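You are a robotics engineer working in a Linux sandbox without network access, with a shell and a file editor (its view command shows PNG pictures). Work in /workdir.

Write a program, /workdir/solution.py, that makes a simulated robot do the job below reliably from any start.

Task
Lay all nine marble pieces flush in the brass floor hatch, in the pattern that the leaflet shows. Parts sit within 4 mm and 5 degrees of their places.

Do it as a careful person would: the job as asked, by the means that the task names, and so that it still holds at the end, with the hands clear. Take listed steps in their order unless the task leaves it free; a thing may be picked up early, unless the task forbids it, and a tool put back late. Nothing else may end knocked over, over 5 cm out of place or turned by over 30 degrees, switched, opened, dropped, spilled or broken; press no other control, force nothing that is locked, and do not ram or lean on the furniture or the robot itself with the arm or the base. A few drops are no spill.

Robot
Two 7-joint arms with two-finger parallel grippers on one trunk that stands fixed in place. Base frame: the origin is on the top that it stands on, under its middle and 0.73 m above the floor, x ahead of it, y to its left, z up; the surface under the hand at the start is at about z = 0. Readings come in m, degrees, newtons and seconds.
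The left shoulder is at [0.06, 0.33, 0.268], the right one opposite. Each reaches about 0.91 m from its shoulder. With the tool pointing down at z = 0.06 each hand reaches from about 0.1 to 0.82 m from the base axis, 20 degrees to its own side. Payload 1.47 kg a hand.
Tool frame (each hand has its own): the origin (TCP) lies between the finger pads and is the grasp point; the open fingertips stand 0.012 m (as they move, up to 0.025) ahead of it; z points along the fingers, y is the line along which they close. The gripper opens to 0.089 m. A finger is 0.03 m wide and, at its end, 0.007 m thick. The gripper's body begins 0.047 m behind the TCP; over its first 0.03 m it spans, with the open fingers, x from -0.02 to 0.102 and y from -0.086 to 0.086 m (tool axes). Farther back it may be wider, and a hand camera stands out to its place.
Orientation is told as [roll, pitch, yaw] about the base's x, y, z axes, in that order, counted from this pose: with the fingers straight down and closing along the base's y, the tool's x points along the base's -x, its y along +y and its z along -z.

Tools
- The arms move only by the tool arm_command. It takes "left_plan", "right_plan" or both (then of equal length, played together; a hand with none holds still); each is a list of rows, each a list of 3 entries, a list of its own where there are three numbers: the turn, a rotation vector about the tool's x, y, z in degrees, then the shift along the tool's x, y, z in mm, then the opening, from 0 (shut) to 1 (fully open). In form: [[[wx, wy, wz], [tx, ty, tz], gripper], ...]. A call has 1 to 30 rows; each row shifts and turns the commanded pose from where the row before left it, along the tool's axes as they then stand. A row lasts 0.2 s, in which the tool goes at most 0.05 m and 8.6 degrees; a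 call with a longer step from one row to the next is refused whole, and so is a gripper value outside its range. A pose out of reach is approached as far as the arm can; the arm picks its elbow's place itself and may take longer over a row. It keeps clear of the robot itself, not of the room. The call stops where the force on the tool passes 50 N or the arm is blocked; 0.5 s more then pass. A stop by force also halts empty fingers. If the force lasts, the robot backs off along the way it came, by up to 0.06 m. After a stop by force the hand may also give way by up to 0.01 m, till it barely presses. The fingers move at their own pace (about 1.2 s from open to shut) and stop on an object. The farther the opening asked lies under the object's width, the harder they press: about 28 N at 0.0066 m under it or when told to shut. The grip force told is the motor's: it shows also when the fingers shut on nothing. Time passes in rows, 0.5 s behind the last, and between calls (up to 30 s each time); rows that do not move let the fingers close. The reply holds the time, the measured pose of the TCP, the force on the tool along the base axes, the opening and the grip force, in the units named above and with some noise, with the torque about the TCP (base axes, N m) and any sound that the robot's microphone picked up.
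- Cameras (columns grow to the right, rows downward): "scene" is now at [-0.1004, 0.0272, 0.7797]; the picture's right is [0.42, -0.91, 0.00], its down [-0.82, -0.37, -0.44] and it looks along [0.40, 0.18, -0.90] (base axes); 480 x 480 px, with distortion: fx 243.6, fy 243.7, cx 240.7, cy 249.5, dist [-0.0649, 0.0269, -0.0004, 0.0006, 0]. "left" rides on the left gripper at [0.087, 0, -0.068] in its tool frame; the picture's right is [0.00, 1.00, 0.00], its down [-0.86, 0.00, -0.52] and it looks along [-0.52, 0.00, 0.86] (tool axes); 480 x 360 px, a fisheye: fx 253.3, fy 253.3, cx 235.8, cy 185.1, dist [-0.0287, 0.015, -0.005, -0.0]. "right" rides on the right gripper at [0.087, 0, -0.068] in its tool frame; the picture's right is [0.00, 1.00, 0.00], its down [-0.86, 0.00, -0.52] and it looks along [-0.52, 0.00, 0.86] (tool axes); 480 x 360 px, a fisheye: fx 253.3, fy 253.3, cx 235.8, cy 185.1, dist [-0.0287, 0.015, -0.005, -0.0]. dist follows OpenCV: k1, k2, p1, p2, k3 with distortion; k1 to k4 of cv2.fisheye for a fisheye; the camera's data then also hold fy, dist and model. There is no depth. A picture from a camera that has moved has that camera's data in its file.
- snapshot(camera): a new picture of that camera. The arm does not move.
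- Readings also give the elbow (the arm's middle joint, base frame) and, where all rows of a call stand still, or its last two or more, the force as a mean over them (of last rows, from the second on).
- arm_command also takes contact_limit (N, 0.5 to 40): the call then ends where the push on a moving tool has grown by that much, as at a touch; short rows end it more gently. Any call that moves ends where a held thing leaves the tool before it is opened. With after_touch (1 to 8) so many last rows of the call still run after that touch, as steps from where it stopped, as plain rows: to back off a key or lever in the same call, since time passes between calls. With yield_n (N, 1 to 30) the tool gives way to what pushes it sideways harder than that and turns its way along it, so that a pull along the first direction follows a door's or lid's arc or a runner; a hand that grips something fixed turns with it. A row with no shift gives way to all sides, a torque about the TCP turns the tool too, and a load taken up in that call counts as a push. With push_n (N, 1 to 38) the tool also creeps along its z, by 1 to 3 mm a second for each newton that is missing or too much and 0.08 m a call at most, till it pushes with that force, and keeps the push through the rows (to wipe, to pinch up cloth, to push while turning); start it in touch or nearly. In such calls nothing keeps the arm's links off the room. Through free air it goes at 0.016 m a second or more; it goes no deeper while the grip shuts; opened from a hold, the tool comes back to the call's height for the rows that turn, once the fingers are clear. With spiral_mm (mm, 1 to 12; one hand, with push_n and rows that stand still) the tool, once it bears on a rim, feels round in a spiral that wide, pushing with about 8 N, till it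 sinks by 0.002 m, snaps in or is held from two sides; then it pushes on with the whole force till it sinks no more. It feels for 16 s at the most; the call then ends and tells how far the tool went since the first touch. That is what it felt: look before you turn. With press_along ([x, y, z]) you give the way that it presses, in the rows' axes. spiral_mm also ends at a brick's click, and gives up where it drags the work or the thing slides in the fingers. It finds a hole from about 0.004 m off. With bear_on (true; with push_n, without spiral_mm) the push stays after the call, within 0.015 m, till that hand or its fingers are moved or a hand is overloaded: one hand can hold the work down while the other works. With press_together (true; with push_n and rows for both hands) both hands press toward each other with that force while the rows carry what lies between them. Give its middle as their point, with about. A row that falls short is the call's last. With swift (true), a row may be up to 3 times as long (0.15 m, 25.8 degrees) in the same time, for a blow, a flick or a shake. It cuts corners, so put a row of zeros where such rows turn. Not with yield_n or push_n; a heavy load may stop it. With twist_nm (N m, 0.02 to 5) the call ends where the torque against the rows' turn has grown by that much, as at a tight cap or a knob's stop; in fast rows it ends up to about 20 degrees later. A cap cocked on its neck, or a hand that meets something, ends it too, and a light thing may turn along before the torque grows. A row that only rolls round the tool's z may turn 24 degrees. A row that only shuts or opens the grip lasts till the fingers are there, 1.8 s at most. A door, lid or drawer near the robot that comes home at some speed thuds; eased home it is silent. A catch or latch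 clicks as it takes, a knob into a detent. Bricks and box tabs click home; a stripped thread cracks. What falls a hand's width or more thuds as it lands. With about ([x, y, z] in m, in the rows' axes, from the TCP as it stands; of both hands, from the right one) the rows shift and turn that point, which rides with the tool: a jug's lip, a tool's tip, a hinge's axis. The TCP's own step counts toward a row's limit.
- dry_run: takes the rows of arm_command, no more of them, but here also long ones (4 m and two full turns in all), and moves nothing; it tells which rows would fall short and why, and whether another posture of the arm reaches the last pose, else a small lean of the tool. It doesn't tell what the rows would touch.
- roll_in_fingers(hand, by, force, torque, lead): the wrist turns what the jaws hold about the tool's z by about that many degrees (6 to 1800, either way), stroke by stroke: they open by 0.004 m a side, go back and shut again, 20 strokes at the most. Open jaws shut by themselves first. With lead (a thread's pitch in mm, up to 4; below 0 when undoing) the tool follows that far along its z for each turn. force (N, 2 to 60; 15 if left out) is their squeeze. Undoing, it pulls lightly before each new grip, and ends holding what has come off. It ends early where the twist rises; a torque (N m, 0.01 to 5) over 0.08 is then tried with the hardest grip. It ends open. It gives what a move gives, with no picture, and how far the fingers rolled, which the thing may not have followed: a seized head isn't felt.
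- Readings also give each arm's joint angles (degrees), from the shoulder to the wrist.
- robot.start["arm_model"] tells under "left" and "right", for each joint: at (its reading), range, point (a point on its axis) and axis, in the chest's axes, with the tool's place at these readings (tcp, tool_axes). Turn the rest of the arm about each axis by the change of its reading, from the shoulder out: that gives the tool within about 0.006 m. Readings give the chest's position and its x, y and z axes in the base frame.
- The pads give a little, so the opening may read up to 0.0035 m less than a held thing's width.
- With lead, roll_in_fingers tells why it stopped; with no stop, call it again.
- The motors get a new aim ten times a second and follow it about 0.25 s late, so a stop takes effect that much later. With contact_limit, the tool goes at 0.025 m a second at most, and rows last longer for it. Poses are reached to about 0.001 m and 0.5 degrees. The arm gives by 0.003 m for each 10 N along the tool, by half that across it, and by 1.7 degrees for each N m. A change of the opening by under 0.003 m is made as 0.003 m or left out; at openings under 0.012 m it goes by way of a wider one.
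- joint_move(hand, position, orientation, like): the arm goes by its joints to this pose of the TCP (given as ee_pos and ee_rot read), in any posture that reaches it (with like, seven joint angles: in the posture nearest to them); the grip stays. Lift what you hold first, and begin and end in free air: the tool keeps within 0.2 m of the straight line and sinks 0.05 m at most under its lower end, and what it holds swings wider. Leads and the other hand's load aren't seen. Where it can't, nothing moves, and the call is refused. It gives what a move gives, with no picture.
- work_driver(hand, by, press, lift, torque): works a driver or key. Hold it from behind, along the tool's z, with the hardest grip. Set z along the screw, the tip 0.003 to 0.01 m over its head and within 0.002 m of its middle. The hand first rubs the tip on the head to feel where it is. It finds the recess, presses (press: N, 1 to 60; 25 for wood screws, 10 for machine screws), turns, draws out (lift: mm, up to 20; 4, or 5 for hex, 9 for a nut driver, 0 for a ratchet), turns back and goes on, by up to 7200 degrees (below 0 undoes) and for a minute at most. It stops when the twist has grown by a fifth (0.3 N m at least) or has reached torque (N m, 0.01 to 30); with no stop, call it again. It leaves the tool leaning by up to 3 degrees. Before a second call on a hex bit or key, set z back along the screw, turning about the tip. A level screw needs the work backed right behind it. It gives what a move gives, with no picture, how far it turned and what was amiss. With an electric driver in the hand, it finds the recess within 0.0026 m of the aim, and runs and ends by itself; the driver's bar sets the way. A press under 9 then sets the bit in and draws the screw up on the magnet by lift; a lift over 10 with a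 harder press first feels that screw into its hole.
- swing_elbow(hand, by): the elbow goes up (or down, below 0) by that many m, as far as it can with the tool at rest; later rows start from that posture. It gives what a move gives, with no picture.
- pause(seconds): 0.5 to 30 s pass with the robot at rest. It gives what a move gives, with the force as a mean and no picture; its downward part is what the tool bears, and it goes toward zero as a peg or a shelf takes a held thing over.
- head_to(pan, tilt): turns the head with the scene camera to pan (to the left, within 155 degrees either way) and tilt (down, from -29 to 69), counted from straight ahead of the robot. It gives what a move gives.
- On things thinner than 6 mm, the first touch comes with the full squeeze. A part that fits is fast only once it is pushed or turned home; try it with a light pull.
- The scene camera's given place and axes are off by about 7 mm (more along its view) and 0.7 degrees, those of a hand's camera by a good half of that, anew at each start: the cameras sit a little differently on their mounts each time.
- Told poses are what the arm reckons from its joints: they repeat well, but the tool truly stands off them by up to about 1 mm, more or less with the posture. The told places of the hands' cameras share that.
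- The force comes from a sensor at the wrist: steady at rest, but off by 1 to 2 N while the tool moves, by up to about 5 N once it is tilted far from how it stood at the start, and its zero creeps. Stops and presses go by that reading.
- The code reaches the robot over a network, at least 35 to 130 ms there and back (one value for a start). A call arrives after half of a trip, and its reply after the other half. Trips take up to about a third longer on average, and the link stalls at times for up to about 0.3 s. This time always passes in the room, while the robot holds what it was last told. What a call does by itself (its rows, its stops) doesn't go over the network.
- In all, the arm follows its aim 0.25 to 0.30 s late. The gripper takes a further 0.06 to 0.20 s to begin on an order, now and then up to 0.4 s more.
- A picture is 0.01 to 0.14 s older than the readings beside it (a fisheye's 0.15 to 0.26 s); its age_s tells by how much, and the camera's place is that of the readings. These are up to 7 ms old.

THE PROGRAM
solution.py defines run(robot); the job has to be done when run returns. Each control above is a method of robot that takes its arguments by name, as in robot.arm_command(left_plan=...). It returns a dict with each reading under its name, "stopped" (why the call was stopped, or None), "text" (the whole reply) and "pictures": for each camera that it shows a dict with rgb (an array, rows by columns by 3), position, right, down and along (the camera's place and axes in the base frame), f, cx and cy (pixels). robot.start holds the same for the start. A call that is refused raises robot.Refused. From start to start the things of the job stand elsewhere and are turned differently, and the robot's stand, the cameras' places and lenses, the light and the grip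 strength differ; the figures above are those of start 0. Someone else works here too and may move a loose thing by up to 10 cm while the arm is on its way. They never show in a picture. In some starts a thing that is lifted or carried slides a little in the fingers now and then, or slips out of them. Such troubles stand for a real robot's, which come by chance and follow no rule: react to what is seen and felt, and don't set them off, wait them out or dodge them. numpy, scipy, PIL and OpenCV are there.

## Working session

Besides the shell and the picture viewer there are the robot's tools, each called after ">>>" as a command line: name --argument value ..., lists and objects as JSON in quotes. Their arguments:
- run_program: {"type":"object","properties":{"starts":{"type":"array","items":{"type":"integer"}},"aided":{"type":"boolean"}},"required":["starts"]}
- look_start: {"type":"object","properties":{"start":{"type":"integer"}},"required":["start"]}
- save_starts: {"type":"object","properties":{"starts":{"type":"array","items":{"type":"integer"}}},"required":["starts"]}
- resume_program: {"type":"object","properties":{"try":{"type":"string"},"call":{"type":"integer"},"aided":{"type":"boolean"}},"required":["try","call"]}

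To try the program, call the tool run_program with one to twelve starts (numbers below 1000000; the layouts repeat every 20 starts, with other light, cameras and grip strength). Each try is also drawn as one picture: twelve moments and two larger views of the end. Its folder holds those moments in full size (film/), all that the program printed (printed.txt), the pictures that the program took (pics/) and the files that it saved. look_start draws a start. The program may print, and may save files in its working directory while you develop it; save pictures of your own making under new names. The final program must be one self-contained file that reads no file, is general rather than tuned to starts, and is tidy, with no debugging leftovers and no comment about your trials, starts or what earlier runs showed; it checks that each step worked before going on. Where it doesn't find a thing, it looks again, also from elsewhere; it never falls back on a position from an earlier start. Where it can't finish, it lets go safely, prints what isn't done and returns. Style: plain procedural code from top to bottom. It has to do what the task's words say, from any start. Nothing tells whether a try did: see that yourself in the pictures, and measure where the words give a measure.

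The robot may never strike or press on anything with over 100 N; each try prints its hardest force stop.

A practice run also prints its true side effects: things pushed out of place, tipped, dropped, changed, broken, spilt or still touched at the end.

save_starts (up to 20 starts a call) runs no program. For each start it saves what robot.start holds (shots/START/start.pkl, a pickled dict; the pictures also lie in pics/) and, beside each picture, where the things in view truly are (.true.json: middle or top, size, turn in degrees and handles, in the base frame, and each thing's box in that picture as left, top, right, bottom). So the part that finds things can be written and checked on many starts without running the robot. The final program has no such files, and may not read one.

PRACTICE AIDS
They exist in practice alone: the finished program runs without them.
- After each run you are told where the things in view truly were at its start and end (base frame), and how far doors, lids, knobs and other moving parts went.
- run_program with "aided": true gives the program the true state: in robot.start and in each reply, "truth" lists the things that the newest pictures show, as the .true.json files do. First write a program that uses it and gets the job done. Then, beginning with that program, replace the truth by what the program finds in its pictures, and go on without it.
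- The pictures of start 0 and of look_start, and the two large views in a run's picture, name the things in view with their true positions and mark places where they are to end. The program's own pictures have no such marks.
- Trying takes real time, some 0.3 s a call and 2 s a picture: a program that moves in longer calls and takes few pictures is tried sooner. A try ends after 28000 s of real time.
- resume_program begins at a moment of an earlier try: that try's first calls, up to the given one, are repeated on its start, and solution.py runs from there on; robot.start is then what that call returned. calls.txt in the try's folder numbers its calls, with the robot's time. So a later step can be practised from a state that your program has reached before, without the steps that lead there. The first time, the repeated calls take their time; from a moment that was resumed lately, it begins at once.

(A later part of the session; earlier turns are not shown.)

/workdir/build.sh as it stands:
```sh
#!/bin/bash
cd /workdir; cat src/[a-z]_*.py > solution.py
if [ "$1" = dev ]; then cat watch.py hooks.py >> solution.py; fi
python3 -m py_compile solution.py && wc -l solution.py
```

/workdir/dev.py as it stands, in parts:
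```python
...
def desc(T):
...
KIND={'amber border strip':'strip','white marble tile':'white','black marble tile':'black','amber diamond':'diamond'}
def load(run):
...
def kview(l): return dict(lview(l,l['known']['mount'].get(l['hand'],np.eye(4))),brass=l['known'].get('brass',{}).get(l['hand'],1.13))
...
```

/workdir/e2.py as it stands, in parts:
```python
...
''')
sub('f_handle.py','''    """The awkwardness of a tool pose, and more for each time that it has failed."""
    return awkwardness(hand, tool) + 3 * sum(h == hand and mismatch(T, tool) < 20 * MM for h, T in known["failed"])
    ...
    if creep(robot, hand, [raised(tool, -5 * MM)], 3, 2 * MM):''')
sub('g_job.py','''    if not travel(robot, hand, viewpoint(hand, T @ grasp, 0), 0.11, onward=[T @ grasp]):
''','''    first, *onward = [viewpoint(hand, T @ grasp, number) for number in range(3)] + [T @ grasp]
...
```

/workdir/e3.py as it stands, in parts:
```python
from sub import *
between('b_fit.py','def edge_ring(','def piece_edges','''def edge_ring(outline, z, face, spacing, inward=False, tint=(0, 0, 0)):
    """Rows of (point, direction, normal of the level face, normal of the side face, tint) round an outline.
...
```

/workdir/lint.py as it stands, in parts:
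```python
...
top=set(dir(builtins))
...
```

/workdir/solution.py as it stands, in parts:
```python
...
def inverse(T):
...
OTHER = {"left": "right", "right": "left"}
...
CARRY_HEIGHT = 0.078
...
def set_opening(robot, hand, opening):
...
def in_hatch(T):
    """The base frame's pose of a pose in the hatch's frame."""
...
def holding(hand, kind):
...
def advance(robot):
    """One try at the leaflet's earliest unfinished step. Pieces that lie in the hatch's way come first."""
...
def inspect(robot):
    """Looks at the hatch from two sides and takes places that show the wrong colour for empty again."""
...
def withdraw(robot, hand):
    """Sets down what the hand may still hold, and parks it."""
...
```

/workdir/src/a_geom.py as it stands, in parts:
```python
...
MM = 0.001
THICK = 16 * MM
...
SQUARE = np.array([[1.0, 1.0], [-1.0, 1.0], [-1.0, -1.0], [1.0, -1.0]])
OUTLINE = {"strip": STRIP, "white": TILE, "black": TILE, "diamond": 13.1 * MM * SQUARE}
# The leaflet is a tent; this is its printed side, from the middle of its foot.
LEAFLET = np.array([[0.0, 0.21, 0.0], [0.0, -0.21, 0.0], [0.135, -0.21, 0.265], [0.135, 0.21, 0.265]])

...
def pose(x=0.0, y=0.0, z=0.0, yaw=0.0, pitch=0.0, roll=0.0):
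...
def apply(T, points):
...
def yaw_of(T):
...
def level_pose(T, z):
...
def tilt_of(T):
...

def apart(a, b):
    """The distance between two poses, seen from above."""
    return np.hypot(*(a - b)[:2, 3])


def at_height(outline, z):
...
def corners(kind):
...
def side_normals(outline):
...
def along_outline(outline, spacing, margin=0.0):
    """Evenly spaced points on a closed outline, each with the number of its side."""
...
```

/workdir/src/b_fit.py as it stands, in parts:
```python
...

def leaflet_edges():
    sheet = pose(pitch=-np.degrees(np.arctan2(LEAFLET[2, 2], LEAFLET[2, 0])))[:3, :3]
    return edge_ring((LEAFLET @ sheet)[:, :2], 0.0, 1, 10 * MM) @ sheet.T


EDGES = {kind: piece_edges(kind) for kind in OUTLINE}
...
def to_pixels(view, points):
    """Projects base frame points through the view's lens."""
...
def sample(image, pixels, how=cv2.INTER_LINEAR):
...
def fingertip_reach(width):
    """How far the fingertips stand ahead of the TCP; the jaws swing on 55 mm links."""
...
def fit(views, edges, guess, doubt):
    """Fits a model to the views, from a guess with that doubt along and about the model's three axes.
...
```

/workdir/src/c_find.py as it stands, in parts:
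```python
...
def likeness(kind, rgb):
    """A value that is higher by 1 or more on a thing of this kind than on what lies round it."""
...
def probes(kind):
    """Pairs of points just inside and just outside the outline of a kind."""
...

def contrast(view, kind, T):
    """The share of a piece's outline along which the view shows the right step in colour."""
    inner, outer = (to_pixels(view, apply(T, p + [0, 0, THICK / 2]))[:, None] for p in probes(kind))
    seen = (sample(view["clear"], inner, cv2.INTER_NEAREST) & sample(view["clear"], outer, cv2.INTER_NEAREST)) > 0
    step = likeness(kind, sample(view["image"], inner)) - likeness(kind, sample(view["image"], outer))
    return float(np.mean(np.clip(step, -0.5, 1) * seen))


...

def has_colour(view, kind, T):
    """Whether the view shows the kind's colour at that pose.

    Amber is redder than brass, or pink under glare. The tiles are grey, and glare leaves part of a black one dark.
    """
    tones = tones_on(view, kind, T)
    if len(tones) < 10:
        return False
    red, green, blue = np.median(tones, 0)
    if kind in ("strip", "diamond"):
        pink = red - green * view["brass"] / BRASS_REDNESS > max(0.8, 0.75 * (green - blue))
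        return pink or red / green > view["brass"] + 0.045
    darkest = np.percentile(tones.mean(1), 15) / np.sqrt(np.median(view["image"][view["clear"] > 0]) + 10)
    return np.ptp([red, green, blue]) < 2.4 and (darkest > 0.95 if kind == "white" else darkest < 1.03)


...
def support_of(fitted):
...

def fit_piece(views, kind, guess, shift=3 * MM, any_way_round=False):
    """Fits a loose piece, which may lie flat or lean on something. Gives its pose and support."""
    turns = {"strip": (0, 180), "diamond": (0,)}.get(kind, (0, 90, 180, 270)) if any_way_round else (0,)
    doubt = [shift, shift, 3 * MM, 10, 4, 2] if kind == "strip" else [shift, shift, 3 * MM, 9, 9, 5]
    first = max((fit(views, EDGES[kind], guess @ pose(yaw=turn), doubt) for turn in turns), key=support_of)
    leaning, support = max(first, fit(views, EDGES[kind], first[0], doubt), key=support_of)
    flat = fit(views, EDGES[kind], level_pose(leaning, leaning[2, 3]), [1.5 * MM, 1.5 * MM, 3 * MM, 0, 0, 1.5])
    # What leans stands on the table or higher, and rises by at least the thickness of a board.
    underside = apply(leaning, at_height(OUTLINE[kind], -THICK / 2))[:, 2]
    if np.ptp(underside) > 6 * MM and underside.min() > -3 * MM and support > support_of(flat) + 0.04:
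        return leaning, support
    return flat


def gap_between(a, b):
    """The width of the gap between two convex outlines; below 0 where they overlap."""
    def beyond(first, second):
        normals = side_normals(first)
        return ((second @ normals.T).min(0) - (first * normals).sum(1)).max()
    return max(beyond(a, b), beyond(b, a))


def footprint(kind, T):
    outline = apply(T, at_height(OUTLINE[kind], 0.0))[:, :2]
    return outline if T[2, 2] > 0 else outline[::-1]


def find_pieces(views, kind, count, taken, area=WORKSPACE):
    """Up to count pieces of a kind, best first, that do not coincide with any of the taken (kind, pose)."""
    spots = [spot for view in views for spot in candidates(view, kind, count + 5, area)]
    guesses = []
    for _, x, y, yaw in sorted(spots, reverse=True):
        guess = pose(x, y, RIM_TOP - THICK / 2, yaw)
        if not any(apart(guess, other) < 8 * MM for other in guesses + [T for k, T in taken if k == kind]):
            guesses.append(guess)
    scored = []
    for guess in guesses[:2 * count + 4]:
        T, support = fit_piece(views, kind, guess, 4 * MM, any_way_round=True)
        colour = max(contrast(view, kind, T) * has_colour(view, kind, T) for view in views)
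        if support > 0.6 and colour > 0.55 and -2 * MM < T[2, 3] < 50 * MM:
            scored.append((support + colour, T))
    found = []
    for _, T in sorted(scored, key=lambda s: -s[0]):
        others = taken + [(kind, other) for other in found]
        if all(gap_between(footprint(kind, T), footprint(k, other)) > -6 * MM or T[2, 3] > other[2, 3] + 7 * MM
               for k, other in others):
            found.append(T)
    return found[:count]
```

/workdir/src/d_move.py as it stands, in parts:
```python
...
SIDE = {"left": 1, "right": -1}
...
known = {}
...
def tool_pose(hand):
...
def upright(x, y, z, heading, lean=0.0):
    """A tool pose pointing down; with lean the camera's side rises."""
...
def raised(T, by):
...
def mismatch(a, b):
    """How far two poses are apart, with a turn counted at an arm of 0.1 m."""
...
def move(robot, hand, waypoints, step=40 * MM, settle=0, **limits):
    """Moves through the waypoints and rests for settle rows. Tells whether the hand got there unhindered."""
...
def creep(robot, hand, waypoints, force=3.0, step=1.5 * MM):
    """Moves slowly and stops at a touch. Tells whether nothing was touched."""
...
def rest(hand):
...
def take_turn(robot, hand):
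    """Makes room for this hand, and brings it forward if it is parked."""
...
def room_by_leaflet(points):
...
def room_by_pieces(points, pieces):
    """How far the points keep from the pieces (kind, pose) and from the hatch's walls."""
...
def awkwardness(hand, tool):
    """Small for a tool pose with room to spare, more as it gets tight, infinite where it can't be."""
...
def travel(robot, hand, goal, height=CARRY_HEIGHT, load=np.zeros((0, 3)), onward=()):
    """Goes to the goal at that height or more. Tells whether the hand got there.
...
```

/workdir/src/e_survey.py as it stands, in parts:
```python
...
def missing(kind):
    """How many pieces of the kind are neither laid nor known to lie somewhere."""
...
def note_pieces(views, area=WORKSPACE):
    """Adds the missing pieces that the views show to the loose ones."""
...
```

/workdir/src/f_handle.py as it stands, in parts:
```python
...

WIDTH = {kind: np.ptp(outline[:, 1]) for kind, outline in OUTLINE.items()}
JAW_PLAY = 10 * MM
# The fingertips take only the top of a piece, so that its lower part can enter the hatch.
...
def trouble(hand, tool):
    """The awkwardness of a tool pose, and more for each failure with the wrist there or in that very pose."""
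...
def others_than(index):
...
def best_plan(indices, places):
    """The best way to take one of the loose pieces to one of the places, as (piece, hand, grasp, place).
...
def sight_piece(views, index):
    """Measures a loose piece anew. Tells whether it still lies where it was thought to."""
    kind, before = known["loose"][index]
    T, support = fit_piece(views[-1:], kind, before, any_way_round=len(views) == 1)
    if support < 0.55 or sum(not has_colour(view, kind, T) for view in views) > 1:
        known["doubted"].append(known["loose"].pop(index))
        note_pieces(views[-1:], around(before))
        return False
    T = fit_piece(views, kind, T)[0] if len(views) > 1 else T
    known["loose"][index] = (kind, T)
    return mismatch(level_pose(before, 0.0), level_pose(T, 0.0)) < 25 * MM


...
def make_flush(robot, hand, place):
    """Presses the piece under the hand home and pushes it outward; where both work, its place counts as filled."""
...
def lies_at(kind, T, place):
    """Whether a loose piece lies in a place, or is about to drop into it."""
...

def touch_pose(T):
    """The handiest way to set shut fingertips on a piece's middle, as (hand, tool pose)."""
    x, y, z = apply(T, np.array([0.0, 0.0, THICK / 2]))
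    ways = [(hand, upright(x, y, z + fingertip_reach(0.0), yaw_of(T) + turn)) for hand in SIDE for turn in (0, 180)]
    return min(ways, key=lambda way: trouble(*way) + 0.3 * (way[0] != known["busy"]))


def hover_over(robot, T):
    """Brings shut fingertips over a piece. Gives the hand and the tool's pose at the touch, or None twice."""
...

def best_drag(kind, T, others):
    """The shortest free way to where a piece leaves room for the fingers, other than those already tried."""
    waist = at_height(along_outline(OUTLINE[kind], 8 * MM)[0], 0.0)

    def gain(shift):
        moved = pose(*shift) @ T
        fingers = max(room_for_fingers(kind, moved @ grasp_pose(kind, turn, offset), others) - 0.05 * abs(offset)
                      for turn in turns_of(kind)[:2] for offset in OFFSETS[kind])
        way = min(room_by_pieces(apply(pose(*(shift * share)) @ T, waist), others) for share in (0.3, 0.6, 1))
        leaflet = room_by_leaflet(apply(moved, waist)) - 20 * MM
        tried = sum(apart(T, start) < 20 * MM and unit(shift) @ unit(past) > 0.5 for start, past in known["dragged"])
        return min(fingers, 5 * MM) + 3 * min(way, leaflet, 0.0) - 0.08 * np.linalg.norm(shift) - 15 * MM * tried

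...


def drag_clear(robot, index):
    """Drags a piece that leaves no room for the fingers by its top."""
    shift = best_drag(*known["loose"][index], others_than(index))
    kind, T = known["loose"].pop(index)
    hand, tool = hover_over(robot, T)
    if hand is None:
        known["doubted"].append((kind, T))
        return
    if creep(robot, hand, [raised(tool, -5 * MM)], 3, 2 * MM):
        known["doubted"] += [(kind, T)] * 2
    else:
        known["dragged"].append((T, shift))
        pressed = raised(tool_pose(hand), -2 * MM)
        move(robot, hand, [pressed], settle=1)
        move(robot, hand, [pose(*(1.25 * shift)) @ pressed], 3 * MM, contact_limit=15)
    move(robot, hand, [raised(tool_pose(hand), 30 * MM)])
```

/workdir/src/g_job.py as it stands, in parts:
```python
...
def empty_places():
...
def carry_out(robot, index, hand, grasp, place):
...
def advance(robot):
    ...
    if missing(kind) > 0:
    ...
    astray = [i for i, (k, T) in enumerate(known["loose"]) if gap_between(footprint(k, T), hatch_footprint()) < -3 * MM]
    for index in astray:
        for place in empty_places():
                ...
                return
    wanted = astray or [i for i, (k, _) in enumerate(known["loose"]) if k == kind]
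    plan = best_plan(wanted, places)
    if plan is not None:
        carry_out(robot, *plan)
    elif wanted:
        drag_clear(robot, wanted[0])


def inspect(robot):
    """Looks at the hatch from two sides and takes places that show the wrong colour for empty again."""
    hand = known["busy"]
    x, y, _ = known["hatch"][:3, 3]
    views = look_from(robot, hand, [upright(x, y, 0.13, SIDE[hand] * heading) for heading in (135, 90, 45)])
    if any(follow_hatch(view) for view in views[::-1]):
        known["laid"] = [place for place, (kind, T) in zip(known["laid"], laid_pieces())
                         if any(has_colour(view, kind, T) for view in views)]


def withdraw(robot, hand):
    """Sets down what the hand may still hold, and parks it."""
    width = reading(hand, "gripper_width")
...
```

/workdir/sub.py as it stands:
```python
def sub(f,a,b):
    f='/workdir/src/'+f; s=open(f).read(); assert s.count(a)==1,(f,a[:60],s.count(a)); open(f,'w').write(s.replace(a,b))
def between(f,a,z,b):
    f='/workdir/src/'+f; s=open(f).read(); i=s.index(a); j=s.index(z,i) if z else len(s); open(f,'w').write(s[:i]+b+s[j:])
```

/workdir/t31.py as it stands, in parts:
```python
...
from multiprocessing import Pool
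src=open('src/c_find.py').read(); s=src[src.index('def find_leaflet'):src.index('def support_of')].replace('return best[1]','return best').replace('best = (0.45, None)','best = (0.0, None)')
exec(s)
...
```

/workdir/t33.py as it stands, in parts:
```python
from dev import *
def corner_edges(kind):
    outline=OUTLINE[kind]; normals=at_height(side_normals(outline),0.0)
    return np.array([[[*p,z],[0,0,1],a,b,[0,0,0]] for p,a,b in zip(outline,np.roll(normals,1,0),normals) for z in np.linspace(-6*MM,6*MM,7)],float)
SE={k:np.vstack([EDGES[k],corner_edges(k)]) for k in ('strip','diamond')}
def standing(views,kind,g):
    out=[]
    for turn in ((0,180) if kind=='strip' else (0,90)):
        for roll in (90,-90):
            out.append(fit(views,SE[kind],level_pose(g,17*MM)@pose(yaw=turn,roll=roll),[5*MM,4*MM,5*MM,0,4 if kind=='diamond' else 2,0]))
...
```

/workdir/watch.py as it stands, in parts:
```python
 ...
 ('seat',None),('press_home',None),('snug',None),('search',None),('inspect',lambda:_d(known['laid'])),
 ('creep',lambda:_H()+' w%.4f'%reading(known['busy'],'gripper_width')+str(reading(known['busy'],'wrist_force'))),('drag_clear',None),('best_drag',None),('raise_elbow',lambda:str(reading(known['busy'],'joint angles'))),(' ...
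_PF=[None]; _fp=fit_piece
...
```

```bash
cd /workdir && cat > /tmp/edit4.py <<'EOF'
from sub import *
sub('a_geom.py','''13.1 * MM * SQUARE}
''','''13.1 * MM * SQUARE}
WIDTH = {kind: np.ptp(outline[:, 1]) for kind, outline in OUTLINE.items()}
''')
sub('f_handle.py','''WIDTH = {kind: np.ptp(outline[:, 1]) for kind, outline in OUTLINE.items()}
''','')
sub('a_geom.py','''def apart(a, b):''','''def stands(T):
    """Whether a piece in that pose stands on its side."""
    return tilt_of(T) > 70


def apart(a, b):''')
sub('b_fit.py','''def leaflet_edges():''','''def corner_edges(kind):
    """The short edges that join a piece's top to its underside."""
    normals = at_height(side_normals(OUTLINE[kind]), 0.0)
    return np.array([[[x, y, z], [0, 0, 1], before, after, [0, 0, 0]] for z in np.linspace(-6 * MM, 6 * MM, 7)
                     for (x, y), before, after in zip(OUTLINE[kind], np.roll(normals, 1, 0), normals)])


def leaflet_edges():''')
between('c_find.py','def contrast(view','def has_colour','''def upper_face(kind, T):
    """The map from a piece's outline to the face that it turns up."""
    if stands(T):
        return level_pose(T, T[2, 3] + WIDTH[kind] / 2) @ np.diag([1, THICK / WIDTH[kind], 1, 1])
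    return T @ pose(z=THICK / 2)


def contrast(view, kind, T):
    """The share of a piece's outline along which the view shows the right step in colour."""
    inner, outer = (to_pixels(view, apply(upper_face(kind, T), p))[:, None] for p in probes(kind))
    seen = (sample(view["clear"], inner, cv2.INTER_NEAREST) & sample(view["clear"], outer, cv2.INTER_NEAREST)) > 0
    step = likeness(kind, sample(view["image"], inner)) - likeness(kind, sample(view["image"], outer))
    return float(np.mean(np.clip(step, -0.5, 1) * seen))


def tones_on(view, kind, T):
    """The tones of those points on a piece's upper face that are in view."""
    points = np.vstack([probes(kind)[0] * scale for scale in (0.4, 0.8)])
    pixels = to_pixels(view, apply(upper_face(kind, T), points))[:, None]
    seen = sample(view["clear"], pixels, cv2.INTER_NEAREST)[:, 0] > 0
    return np.sqrt(sample(view["image"], pixels)[seen, 0] + 10)


''')
sub('c_find.py','''def fit_piece(views, kind, guess, shift=3 * MM, any_way_round=False):
    """Fits a loose piece, which may lie flat or lean on something. Gives its pose and support."""''','''def fit_lying(views, kind, guess, shift, any_way_round):
    """Fits a piece that lies flat or leans on something."""''')
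sub('c_find.py','''def gap_between(a, b):''','''def fit_standing(views, kind, guess):
    """Fits a strip or the diamond that stands on its side."""
    edges = np.vstack([EDGES[kind], corner_edges(kind)])
    turns = [pose(roll=90), pose(roll=-90) if kind == "strip" else pose(yaw=90, roll=90)]
    doubt = [5 * MM, 4 * MM, 5 * MM, 0, 2 if kind == "strip" else 4, 0]
    return max((fit(views, edges, level_pose(guess, guess[2, 3]) @ turn, doubt) for turn in turns), key=support_of)


def fit_piece(views, kind, guess, shift=3 * MM, any_way_round=False):
    """Fits a loose piece however it has come to rest. Gives its pose and support."""
    lying = fit_lying(views, kind, level_pose(guess, guess[2, 3]) if stands(guess) else guess, shift, any_way_round)
    if kind in ("white", "black"):
        return lying
    standing = fit_standing(views, kind, guess if stands(guess) else lying[0])
    return standing if support_of(standing) > support_of(lying) + 0.04 else lying


def gap_between(a, b):''')
between('c_find.py','def footprint(kind, T):','def find_pieces','''def footprint(kind, T):
    """A piece's outline as seen from above."""
    return cv2.convexHull(apply(T, corners(kind))[:, :2].round(4).astype(np.float32))[:, 0].astype(float)


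''')
sub('f_handle.py','''    return mismatch(level_pose(before, 0.0), level_pose(T, 0.0)) < 25 * MM''','''    return mismatch(level_pose(before, 0.0), level_pose(T, 0.0)) < 25 * MM and not stands(T)''')
between('f_handle.py','def touch_pose(T):','def best_drag','''def hover_over(robot, kind, T):
    """Brings shut fingertips over a piece's middle. Gives the hand and the tool's pose at the touch, or None twice."""
    x, y, z = upper_face(kind, T)[:3, 3]
    ways = [(hand, upright(x, y, z + fingertip_reach(0.0), yaw_of(T) + turn)) for hand in SIDE for turn in (0, 180)]
    hand, tool = min(ways, key=lambda way: trouble(*way) + 0.3 * (way[0] != known["busy"]))
    if awkwardness(hand, tool) == np.inf:
        return None, None
    take_turn(robot, hand)
    known["opening"][hand] = 0.0
    arrived = travel(robot, hand, raised(tool, 25 * MM), 0.1, onward=[tool])
    known["failed"].append((hand, tool))
    return (hand, tool) if arrived else (None, None)


def touch(robot, kind, T):
    """Sets shut fingertips on a piece. Gives the hand, or None where it doesn't get there or feels nothing."""
    hand, tool = hover_over(robot, kind, T)
    if hand is None:
        known["doubted"].append((kind, T))
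    elif creep(robot, hand, [raised(tool, -6 * MM)], 3, 2 * MM):
        known["doubted"] += [(kind, T)] * 2
        move(robot, hand, [raised(tool, 25 * MM)])
    else:
        return hand
    return None


def waist_of(kind):
    return at_height(along_outline(OUTLINE[kind], 8 * MM)[0], 0.0)


''')
sub('f_handle.py','''    waist = at_height(along_outline(OUTLINE[kind], 8 * MM)[0], 0.0)

    def gain''','''    waist = waist_of(kind)

    def gain''')
between('f_handle.py','def drag_clear(robot, index):',None,'''def drag_clear(robot, index):
    """Drags a piece that leaves no room for the fingers by its top."""
    shift = best_drag(*known["loose"][index], others_than(index))
    kind, T = known["loose"].pop(index)
    hand = touch(robot, kind, T)
    if hand is not None:
        known["dragged"].append((T, shift))
        pressed = raised(tool_pose(hand), -2 * MM)
        move(robot, hand, [pressed], settle=1)
        move(robot, hand, [pose(*(1.25 * shift)) @ pressed], 3 * MM, contact_limit=15)
        move(robot, hand, [raised(tool_pose(hand), 30 * MM)])


def topple(robot, index):
    """Pushes a piece that stands on its side over by its upper edge, toward where it has more room."""
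    others = others_than(index)
    kind, T = known["loose"].pop(index)

    def room(way):
        points = np.vstack([apply(T, waist_of(kind)) + by * way for by in (15 * MM, 35 * MM)])
        return min(room_by_pieces(points, others), room_by_leaflet(points))

    way = max((T[:3, 2], -T[:3, 2]), key=room)
    hand = touch(robot, kind, T)
    if hand is not None:
        over = raised(tool_pose(hand), 6 * MM)
        behind = pose(*(-22 * MM * way)) @ over
        if creep(robot, hand, [over, behind], 4, 4 * MM):
            creep(robot, hand, [raised(behind, -10 * MM)])
            creep(robot, hand, [pose(*(32 * MM * way)) @ raised(tool_pose(hand), MM)], 6)
        move(robot, hand, [raised(tool_pose(hand), 30 * MM)])
''')
between('g_job.py','    for index in astray:','def inspect','''    wanted = astray or [i for i, (k, _) in enumerate(known["loose"]) if k == kind]
    for index in wanted:
        if stands(known["loose"][index][1]):
            topple(robot, index)
            return
    for index, place in itertools.product(astray, empty_places()):
        if lies_at(*known["loose"][index], place) and known["pressed"].count(place) < 2:
            known["pressed"].append(place)
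            hand, _ = hover_over(robot, *known["loose"].pop(index))
            if hand is not None:
                make_flush(robot, hand, place)
            return
    plan = best_plan(wanted, places)
    if plan is not None:
        carry_out(robot, *plan)
    elif wanted:
        drag_clear(robot, wanted[0])


''')
EOF
PYTHONPATH=. python3 /tmp/edit4.py && ./build.sh && python3 lint.py; cat > t34.py <<'EOF'
# false standing verdicts in the pick views
from dev import *
from multiprocessing import Pool
def job(d):
    run=d.split('/')[-1]; L=load(run); out=[]; prev=[]
    for n,l in L.items():
        if l['tag']!='pick': prev=[]; continue
        v=kview(l); prev=(prev+[v])[-3:] if prev and n-ln<=2 else [v]; ln=n
        tp=v['tool'][:3,3]+v['tool'][:3,2]*(v['tool'][2,3]-0.016)/-v['tool'][2,2]
        if not l['known']['loose']: continue
        kind,G=min(l['known']['loose'],key=lambda p:np.linalg.norm(p[1][:2,3]-tp[:2]))
        if kind not in('strip','diamond'): continue
        tr=[t for t in l['truth'] if KIND.get(t['name'])==kind and np.hypot(*(np.array(t['centre'][:2])-G[:2,3]))<0.015]
        tilt=tr[0]['tilt'] if tr else -1
        for vs in ([[v]]+([prev] if len(prev)>1 else [])):
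            a=fit_lying(vs,kind,G,3*MM,len(prev)==1); b=fit_standing(vs,kind,a[0])
            out.append((run,n,kind,len(vs),tilt,a[1],b[1]))
    return out
ds=sorted(glob.glob('runs/019_*')+glob.glob('runs/02[02]_start*'))
with Pool(2) as p: A=sum(p.map(job,ds),[])
for kind in ('strip','diamond'):
    B=[r for r in A if r[2]==kind and 0<=r[4]<70]; m=np.array([r[6]-r[5] for r in B]); print(kind,len(B),np.percentile(m,[50,90,99,100]).round(2))
for r in A:
    if r[6]-r[5]>-0.04 or r[4]>70: print(r[:5],'%.2f %.2f'%r[5:])
EOF
time python3 t34.py
```

```text
1534 solution.py
unused ['run']
long []
strip 811 [-0.32 -0.2  -0.09 -0.01]
diamond 206 [-0.33 -0.26 -0.21 -0.19]
('019_start48', 349, 'diamond', 1, -1) 0.14 0.14
('020_start45', 143, 'strip', 1, 18) 0.55 0.52
('020_start52', 135, 'strip', 1, -1) 0.55 0.62
('022_start65', 121, 'strip', 1, 18) 0.58 0.57
('022_start76', 422, 'diamond', 1, 90) 0.59 0.90
('022_start76', 424, 'diamond', 1, 90) 0.52 0.75
('022_start76', 424, 'diamond', 2, 90) 0.69 0.79
('022_start76', 476, 'diamond', 1, 90) 0.78 0.87
('022_start76', 478, 'diamond', 1, 90) 0.57 0.77
('022_start76', 478, 'diamond', 2, 90) 0.59 0.78
('022_start76', 480, 'diamond', 1, 90) 0.68 0.70
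('022_start76', 480, 'diamond', 3, 90) 0.62 0.72
('022_start76', 493, 'diamond', 1, 90) 0.56 0.79
('022_start76', 495, 'diamond', 1, 90) 0.45 0.83
('022_start76', 495, 'diamond', 2, 90) 0.48 0.79
('022_start76', 498, 'diamond', 1, 90) 0.50 0.83
('022_start76', 597, 'diamond', 1, 90) 0.65 0.81
('022_start76', 600, 'diamond', 1, 90) 0.64 0.81
('022_start76', 602, 'diamond', 1, 90) 0.49 0.72
('022_start76', 602, 'diamond', 2, 90) 0.44 0.74
('022_start76', 605, 'diamond', 1, 90) 0.56 0.69
('022_start76', 607, 'diamond', 1, 90) 0.67 0.67
('022_start76', 607, 'diamond', 2, 90) 0.48 0.63
('022_start76', 609, 'diamond', 1, 90) 0.69 0.94
('022_start76', 609, 'diamond', 3, 90) 0.54 0.65
real	4m5.477s
user	7m59.246s
sys	0m1.003s
```

```bash
cd /workdir && cat > /tmp/edit5.py <<'EOF'
from sub import *
sub('c_find.py','support_of(standing) > support_of(lying) + 0.04 else','support_of(standing) > max(support_of(lying) + 0.04, 0.65) else')
sub('f_handle.py','creep(robot, hand, [raised(tool, -6 * MM)], 3, 2 * MM)','creep(robot, hand, [raised(tool, -10 * MM if stands(T) else -5 * MM)], 3, 2 * MM)')
EOF
PYTHONPATH=. python3 /tmp/edit5.py && cat > t35.py <<'EOF'
# the finder on logged look_from groups; looks for ALL kinds as if one were missing
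from dev import *
from multiprocessing import Pool
import sys
def job(d):
    run=d.split('/')[-1]; L=load(run); out=[]; groups=[]; last=None
    for n,l in L.items():
        if l['tag'] in('look_from','<listcomp>'):
            if last is not None and last['hand']==l['hand'] and n-last['n']<8 and len(groups[-1])<3 and len(l['known']['loose'])==len(last['known']['loose']): groups[-1].append(l)
            else: groups.append([l])
            last=l
        else: last=None
    for g in groups:
        known.clear(); known.update(pickle.loads(pickle.dumps(g[-1]['known']))); known['doubted']=[]
        n0=len(known['loose']); miss={k:missing(k) for k in OUTLINE}
        if not any(miss.values()): continue
        note_pieces([kview(l) for l in g])
        tr=[t for l in g for t in l['truth'] if t['name'] in KIND]
        for k,T in known['loose'][n0:]:
            e=min([(np.hypot(*(np.array(t['centre'][:2])-T[:2,3])),t['tilt']) for t in tr if KIND[t['name']]==k],default=(9,0))
            out.append((run,g[0]['n'],k,round(e[0]*1000,1),e[1],round(tilt_of(T)),desc(T)))
    return out
ds=sorted(sum((glob.glob('runs/%s*'%a) for a in sys.argv[1:]),[]))
with Pool(2) as p: A=sum(p.map(job,ds),[])
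print(len(A))
for r in A:
    if r[3]>8 or r[4]>60 or r[5]>60: print(r)
EOF
time python3 t35.py 020_start 022_start
```

```text
239
('022_start76', 416, 'diamond', np.float64(2.0), 90, 90, '[311.12 -26.74 11.49] yaw 156.70 roll 90.00 pitch -0.00')
('022_start76', 427, 'diamond', np.float64(1.3), 90, 90, '[310.92 -25.70 12.61] yaw 157.08 roll 90.00 pitch 0.00')
('022_start76', 436, 'diamond', np.float64(2.2), 90, 90, '[309.98 -25.88 13.06] yaw 157.06 roll 90.00 pitch -0.00')
('022_start76', 462, 'diamond', np.float64(5.2), 90, 16, '[314.03 -20.21 11.05] yaw 64.21 roll 12.98 pitch -8.82')
('022_start76', 501, 'diamond', np.float64(1.1), 90, 90, '[283.47 -72.00 20.84] yaw 157.20 roll 90.00 pitch 0.00')
('022_start76', 510, 'diamond', np.float64(1.2), 90, 90, '[283.42 -72.10 21.17] yaw 155.94 roll 90.00 pitch -0.00')
('022_start76', 542, 'diamond', np.float64(2.0), 90, 90, '[285.65 -72.10 18.53] yaw 155.81 roll 90.00 pitch -0.00')
('022_start76', 556, 'diamond', np.float64(2.3), 90, 90, '[282.38 -72.58 20.63] yaw 154.70 roll 90.00 pitch -0.00')
('022_start76', 565, 'diamond', np.float64(1.5), 90, 90, '[282.59 -70.57 17.86] yaw 156.31 roll 90.00 pitch -0.00')
real	6m40.494s
user	13m5.203s
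sys	0m4.198s
```

```bash
cd /workdir && ./build.sh && python3 lint.py && diff -rq src src_bak21; cat mkexp.py; ls runs | tail -3; sed -n '412,420p' runs/022_start76/calls.txt | cut -c1-140; python3 - <<'EOF'
from dev import *
L=load('022_start76')
for n in (416,493):
    k=L[n]['known']; print(n,{a:(b if a in('busy','laid','opening','pressed') else len(b) if isinstance(b,list) else '..') for a,b in k.items()})
EOF
```

```text
1534 solution.py
unused ['run']
long []
Files src/a_geom.py and src_bak21/a_geom.py differ
Files src/b_fit.py and src_bak21/b_fit.py differ
Files src/c_find.py and src_bak21/c_find.py differ
Files src/f_handle.py and src_bak21/f_handle.py differ
Files src/g_job.py and src_bak21/g_job.py differ
"""usage: mkexp.py RUN CALL expfile  -> solution.py that restores `known` from that run's log and runs exp's run()"""
import sys,pickle,glob,base64,subprocess
run,call,exp=sys.argv[1],int(sys.argv[2]),sys.argv[3]
L=pickle.load(open(glob.glob('/workdir/runs/%s*/log.pkl'%run)[0],'rb'))
l=[l for l in L if l['n']<=call][-1]
src=''.join(open(f).read() for f in sorted(glob.glob('/workdir/src/[a-z]_*.py')))
k=dict(l['known'],reading=l['r'])
src+='\nimport pickle,base64\nknown.update(pickle.loads(base64.b64decode(%r)))\n'%base64.b64encode(pickle.dumps(k))
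src+=open(exp).read()+open('/workdir/watch.py').read()+open('/workdir/hooks.py').read()
open('/workdir/solution.py','w').write(src)
022_start73
022_start76
022_start77
412 589.9 s dry_run
413 591.3 s arm_command
414 591.4 s dry_run
415 595.4 s arm_command
416 595.6 s snapshot
417 595.7 s dry_run
418 599.0 s arm_command
419 599.1 s snapshot
420 599.8 s dry_run
416 {'busy': 'right', 'hatch': '..', 'leaflet': '..', 'loose': 0, 'laid': [1, 0, 2, 3, 5, 4, 7, 6], 'doubted': 1, 'failed': 2, 'pressed': [], 'dragged': 0, 'opening': {'left': 0.089, 'right': 0.089}, 'mount': '..', 'brass': '..'}
493 {'busy': 'right', 'hatch': '..', 'leaflet': '..', 'loose': 1, 'laid': [1, 0, 2, 3, 5, 4, 7, 6], 'doubted': 2, 'failed': 3, 'pressed': [], 'dragged': 0, 'opening': {'left': 0.089, 'right': np.float64(0.0362)}, 'mount': '..', 'brass': '..'}
```

```bash
cd /workdir && sed -i "s/('drag_clear',None)/('drag_clear',None),('topple',None),('touch',None)/" watch.py && cat > e8.py <<'EOF'


def run(robot):
    for _ in range(8):
        advance(robot)
        if not empty_places():
            inspect(robot)
        if not empty_places():
            break
    for hand in (known["busy"], OTHER[known["busy"]]):
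        withdraw(robot, hand)
EOF
python3 mkexp.py 022_start76 416 e8.py && python3 -m py_compile solution.py && echo ok
```

```text
ok
```

>>> resume_program --try "022_start76" --call 416 --aided true

```text
start 76: the program ran to its end; ended at 688 s after 60 calls; force stops 0; side effects: none; picture: runs/023_start76/film.png
truly, at the start (base frame, m): floor hatch middle [0.347, 0.068, 0.011], turned 173.0 degrees; amber border strip middle [0.231, 0.28, 0.016], turned -90.0 degrees; white marble tile middle [0.247, -0.106, 0.016], turned 6.0 degrees; amber border strip middle [0.287, 0.28, 0.016], turned 90.0 degrees; black marble tile middle [0.324, -0.224, 0.016], turned 48.0 degrees; amber border strip middle [0.343, 0.28, 0.016], turned -90.0 degrees; white marble tile middle [0.373, -0.118, 0.016], turned 56.0 degrees; amber border strip middle [0.399, 0.28, 0.016], turned -90.0 degrees; black marble tile middle [0.232, -0.254, 0.016], turned -8.0 degrees; amber diamond middle [0.313, -0.159, 0.016], turned -84.0 degrees; leaflet middle [0.585, 0.011, 0.133], turned -90.0 degrees; blue parts board middle [0.313, -0.159, 0.004], turned -84.0 degrees; blue parts board middle [0.315, 0.28, 0.004], turned -90.0 degrees
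truly, at the end (base frame, m): floor hatch middle [0.347, 0.068, 0.011], turned 173.0 degrees; amber border strip middle [0.355, 0.13, 0.014], turned 173.0 degrees; white marble tile middle [0.325, 0.097, 0.014], turned 83.0 degrees; amber border strip middle [0.285, 0.075, 0.014], turned -97.0 degrees; black marble tile middle [0.318, 0.045, 0.014], turned 173.0 degrees; amber border strip middle [0.41, 0.059, 0.014], turned 83.0 degrees; white marble tile middle [0.37, 0.039, 0.014], turned -97.0 degrees; amber border strip middle [0.339, 0.005, 0.014], turned -7.0 degrees; black marble tile middle [0.375, 0.09, 0.014], turned -7.0 degrees; amber diamond middle [0.348, 0.068, 0.014], turned -52.0 degrees; yellow napkin middle [0.287, 0.692, 0.023], its own corners [[0.274, 0.702, 0.007], [0.323, 0.627, 0.005], [0.292, 0.656, 0.046], [0.3, 0.744, 0.005]], 15% lying open; white linen tub middle [0.3, 0.695, 0.015], turned -90.0 degrees; blue parts board middle [0.315, 0.28, 0.004], turned -90.0 degrees
```

```bash
cd /workdir && W=200 ./p 023 76 | grep -v " w \[\|raise_elbow" | cut -c1-190 | head -60
```

```text
   #3 TRUTH [('hatch', (0.347, 0.068, 0.011), 173.0, 0), ('strip', (0.355, 0.13, 0.014), 173.0, 0), ('white', (0.325, 0.097, 0.014), 83.0, 0), ('strip', (0.285, 0.075, 0.014), -97.0, 0), ('b
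#6 note_pieces ((view3, view6), arr) -> None ((diamond, [311.3 -26.1 12.5|y-23.5 r90.0 p0.0]))
#6 search (diamond) -> None 
   #9 arm_command right [0.3128, -0.0265, 0.0505] w 0.0 F [-0.3, 0.4, 0.2] TOUCH
#9 creep (right, ([311.3 -26.1 39.7|y156.5]), 3, 0.002) -> False [-22.5 -96.9 28.5|y163.3 r-0.1 p0.2] w0.0000[-0.3, 0.4, 0.2]
#9 touch (diamond, [311.3 -26.1 12.5|y-23.5 r90.0 p0.0]) -> right 
#10 creep (right, ([312.8 -26.5 56.5|y156.4 r-0.1 p0.2], [321.6 -6.3 56.5|y156.4 r-0.1 p0.2]), 4, 0.004) -> True [-17.0 -76.0 34.9|y163.3 r0.0 p0.2] w0.0000[-0.4, 0.5, 0.0]
#11 creep (right, ([321.6 -6.3 46.5|y156.4 r-0.1 p0.2])) -> True [-16.0 -75.5 24.3|y163.3 r0.0 p0.2] w0.0000[-0.3, 0.6, 0.3]
#12 creep (right, ([309.0 -35.3 47.3|y156.4 r0.0 p0.2]), 6) -> True [-25.3 -107.0 23.8|y163.3 r0.0 p0.2] w0.0000[-0.3, 0.7, 0.3]
#13 topple (0) -> None 
#13 advance () -> None ====================
   #16 TRUTH [('diamond', (0.302, -0.041, 0.008), 168.0, 0)]
#19 note_pieces ((view16, view19), arr) -> None ((diamond, [300.5 -40.9 7.5|y-11.4]))
#19 search (diamond) -> None 
#19 best_plan ((0), (8)) -> (0, right, [0.0 0.0 23.9|y90.0], 8) 
#22 sight_piece ((view22), 0) -> True ([300.7 -41.0 7.5|y-12.6], 0.9092)
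#24 sight_piece ((view22, view24), 0) -> True ([300.6 -40.8 7.4|y-12.7], 0.87)
#26 sight_piece ((view22, view24, view26), 0) -> True ([300.5 -41.0 8.1|y-12.3], 0.8762)
#27 creep (right, ([300.5 -41.0 45.9|y77.7]), 4, 0.015) -> True [-32.5 -112.4 23.5|y84.8 r0.0 p0.1] w0.0361[-0.3, 0.5, 0.3]
   #28 arm_command right [0.301, -0.0411, 0.0323] w 0.0361 F [-0.5, 0.9, 0.0] TOUCH
#28 creep (right, ([300.5 -41.0 31.9|y77.7])) -> False [-32.4 -112.8 10.3|y84.5] w0.0361[-0.5, 0.9, 0.0]
#30 pick (right, 0, [0.0 0.0 23.9|y90.0]) -> [0.2 0.0 24.8|y90.0] 
   #33 TRUTH [('diamond', (0.347, 0.068, 0.047), -52.0, 0)]
#33 sight_held (view33, diamond, [0.2 0.0 24.8|y90.0]) -> [-0.9 0.3 27.7|y89.9 r-1.4 p-0.1] 
#33 follow_hatch (view33, 0.003) -> True [346.7 66.9 22.0|y-6.9]
   #35 TRUTH [('diamond', (0.347, 0.067, 0.034), -52.0, 1)]
#35 sight_held (view35, diamond, [-0.9 0.3 27.7|y89.9 r-1.4 p-0.1]) -> [-0.8 0.1 27.9|y89.8 r-1.4 p-0.1] 
#35 follow_hatch (view35, 0.0012) -> True [347.0 67.2 22.0|y-6.9]
   #37 arm_command right [0.3473, 0.0676, 0.057] w 0.0264 F [-0.4, 0.8, -0.2] TOUCH
#37 creep (right, ([347.0 67.4 48.8|y-142.1 r0.1 p1.4])) -> False [0.3 0.5 35.0|y-135.3 r-0.1 p1.9] w0.0264[-0.4, 0.8, -0.2]
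#41 seat (right, diamond, [347.0 67.4 48.8|y-142.1 r0.1 p1.4]) -> True 
#46 creep (right, ([347.0 67.2 64.2|y-142.2], [347.0 67.2 54.2|y-142.2]), 4, 0.005) -> True [0.4 0.3 32.1|y-135.2 r0.1 p0.2] w0.0000[-0.6, 0.5, -0.1]
#47 creep (right, ([347.0 67.2 42.7|y-142.2]), 10) -> True [0.4 0.4 24.2|y-135.3] w0.0000[-0.9, -1.4, 6.9]
#48 press_home (right, 8) -> True 
#48 snug (right, 8) -> True 
#48 lay (right, diamond, [0.2 0.0 24.8|y90.0], 8) -> None (1, 0, 2, 3, 5, 4, 7, 6, 8)
#48 advance () -> None ====================
   #51 TRUTH [('black', (0.375, 0.09, 0.014), -7.0, 0), ('diamond', (0.348, 0.068, 0.014), -52.0, 0)]
#57 follow_hatch (view57) -> True [346.3 67.6 22.0|y-6.9]
#57 inspect () -> None (1, 0, 2, 3, 5, 4, 7, 6, 8)
END calls 60 real 107 laid [1, 0, 2, 3, 5, 4, 7, 6, 8]
```

```bash
cd /workdir && rm -rf src_bak23 && cp -r src src_bak23 && cat > stress.py <<'EOF'


# ---- stress test: drops pieces on the rim
MOST_TRIES = 70
_lay0 = lay
_drops = {"strip": 4, "white": 1, "black": 1, "diamond": 3}
def lay(robot, hand, kind, held, place):
    rng = np.random.default_rng(int(known["reading"]["time_s"] * 1000))
    if _drops[kind] > 0 and rng.random() < (0.6 if kind != "diamond" else 1):
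        for _ in range(6):
            side = rng.choice([90, -90, 180])
            off = rng.uniform(2, 9) * rng.choice([1, 1, -1])
            yaw = 90 + rng.normal() * (4 if kind == "strip" else 20) + rng.choice([0, 180])
            T = in_hatch(pose(yaw=side) @ pose((78.5 + off) * MM, rng.uniform(-20, 20) * MM, 32 * MM, yaw))
            tool = T @ inverse(held)
            if awkwardness(hand, tool) < 1.5 and travel(robot, hand, tool, CARRY_HEIGHT, apply(held, corners(kind))):
                _drops[kind] -= 1
                print("DROP", kind, side, round(off, 1))
                set_opening(robot, hand, 70 * MM)
                return
            if not holding(hand, kind):
                return
    _lay0(robot, hand, kind, held, place)
EOF
cat src/[a-z]_*.py stress.py watch.py hooks.py > solution.py && python3 -m py_compile solution.py && echo ok
```

```text
ok
```

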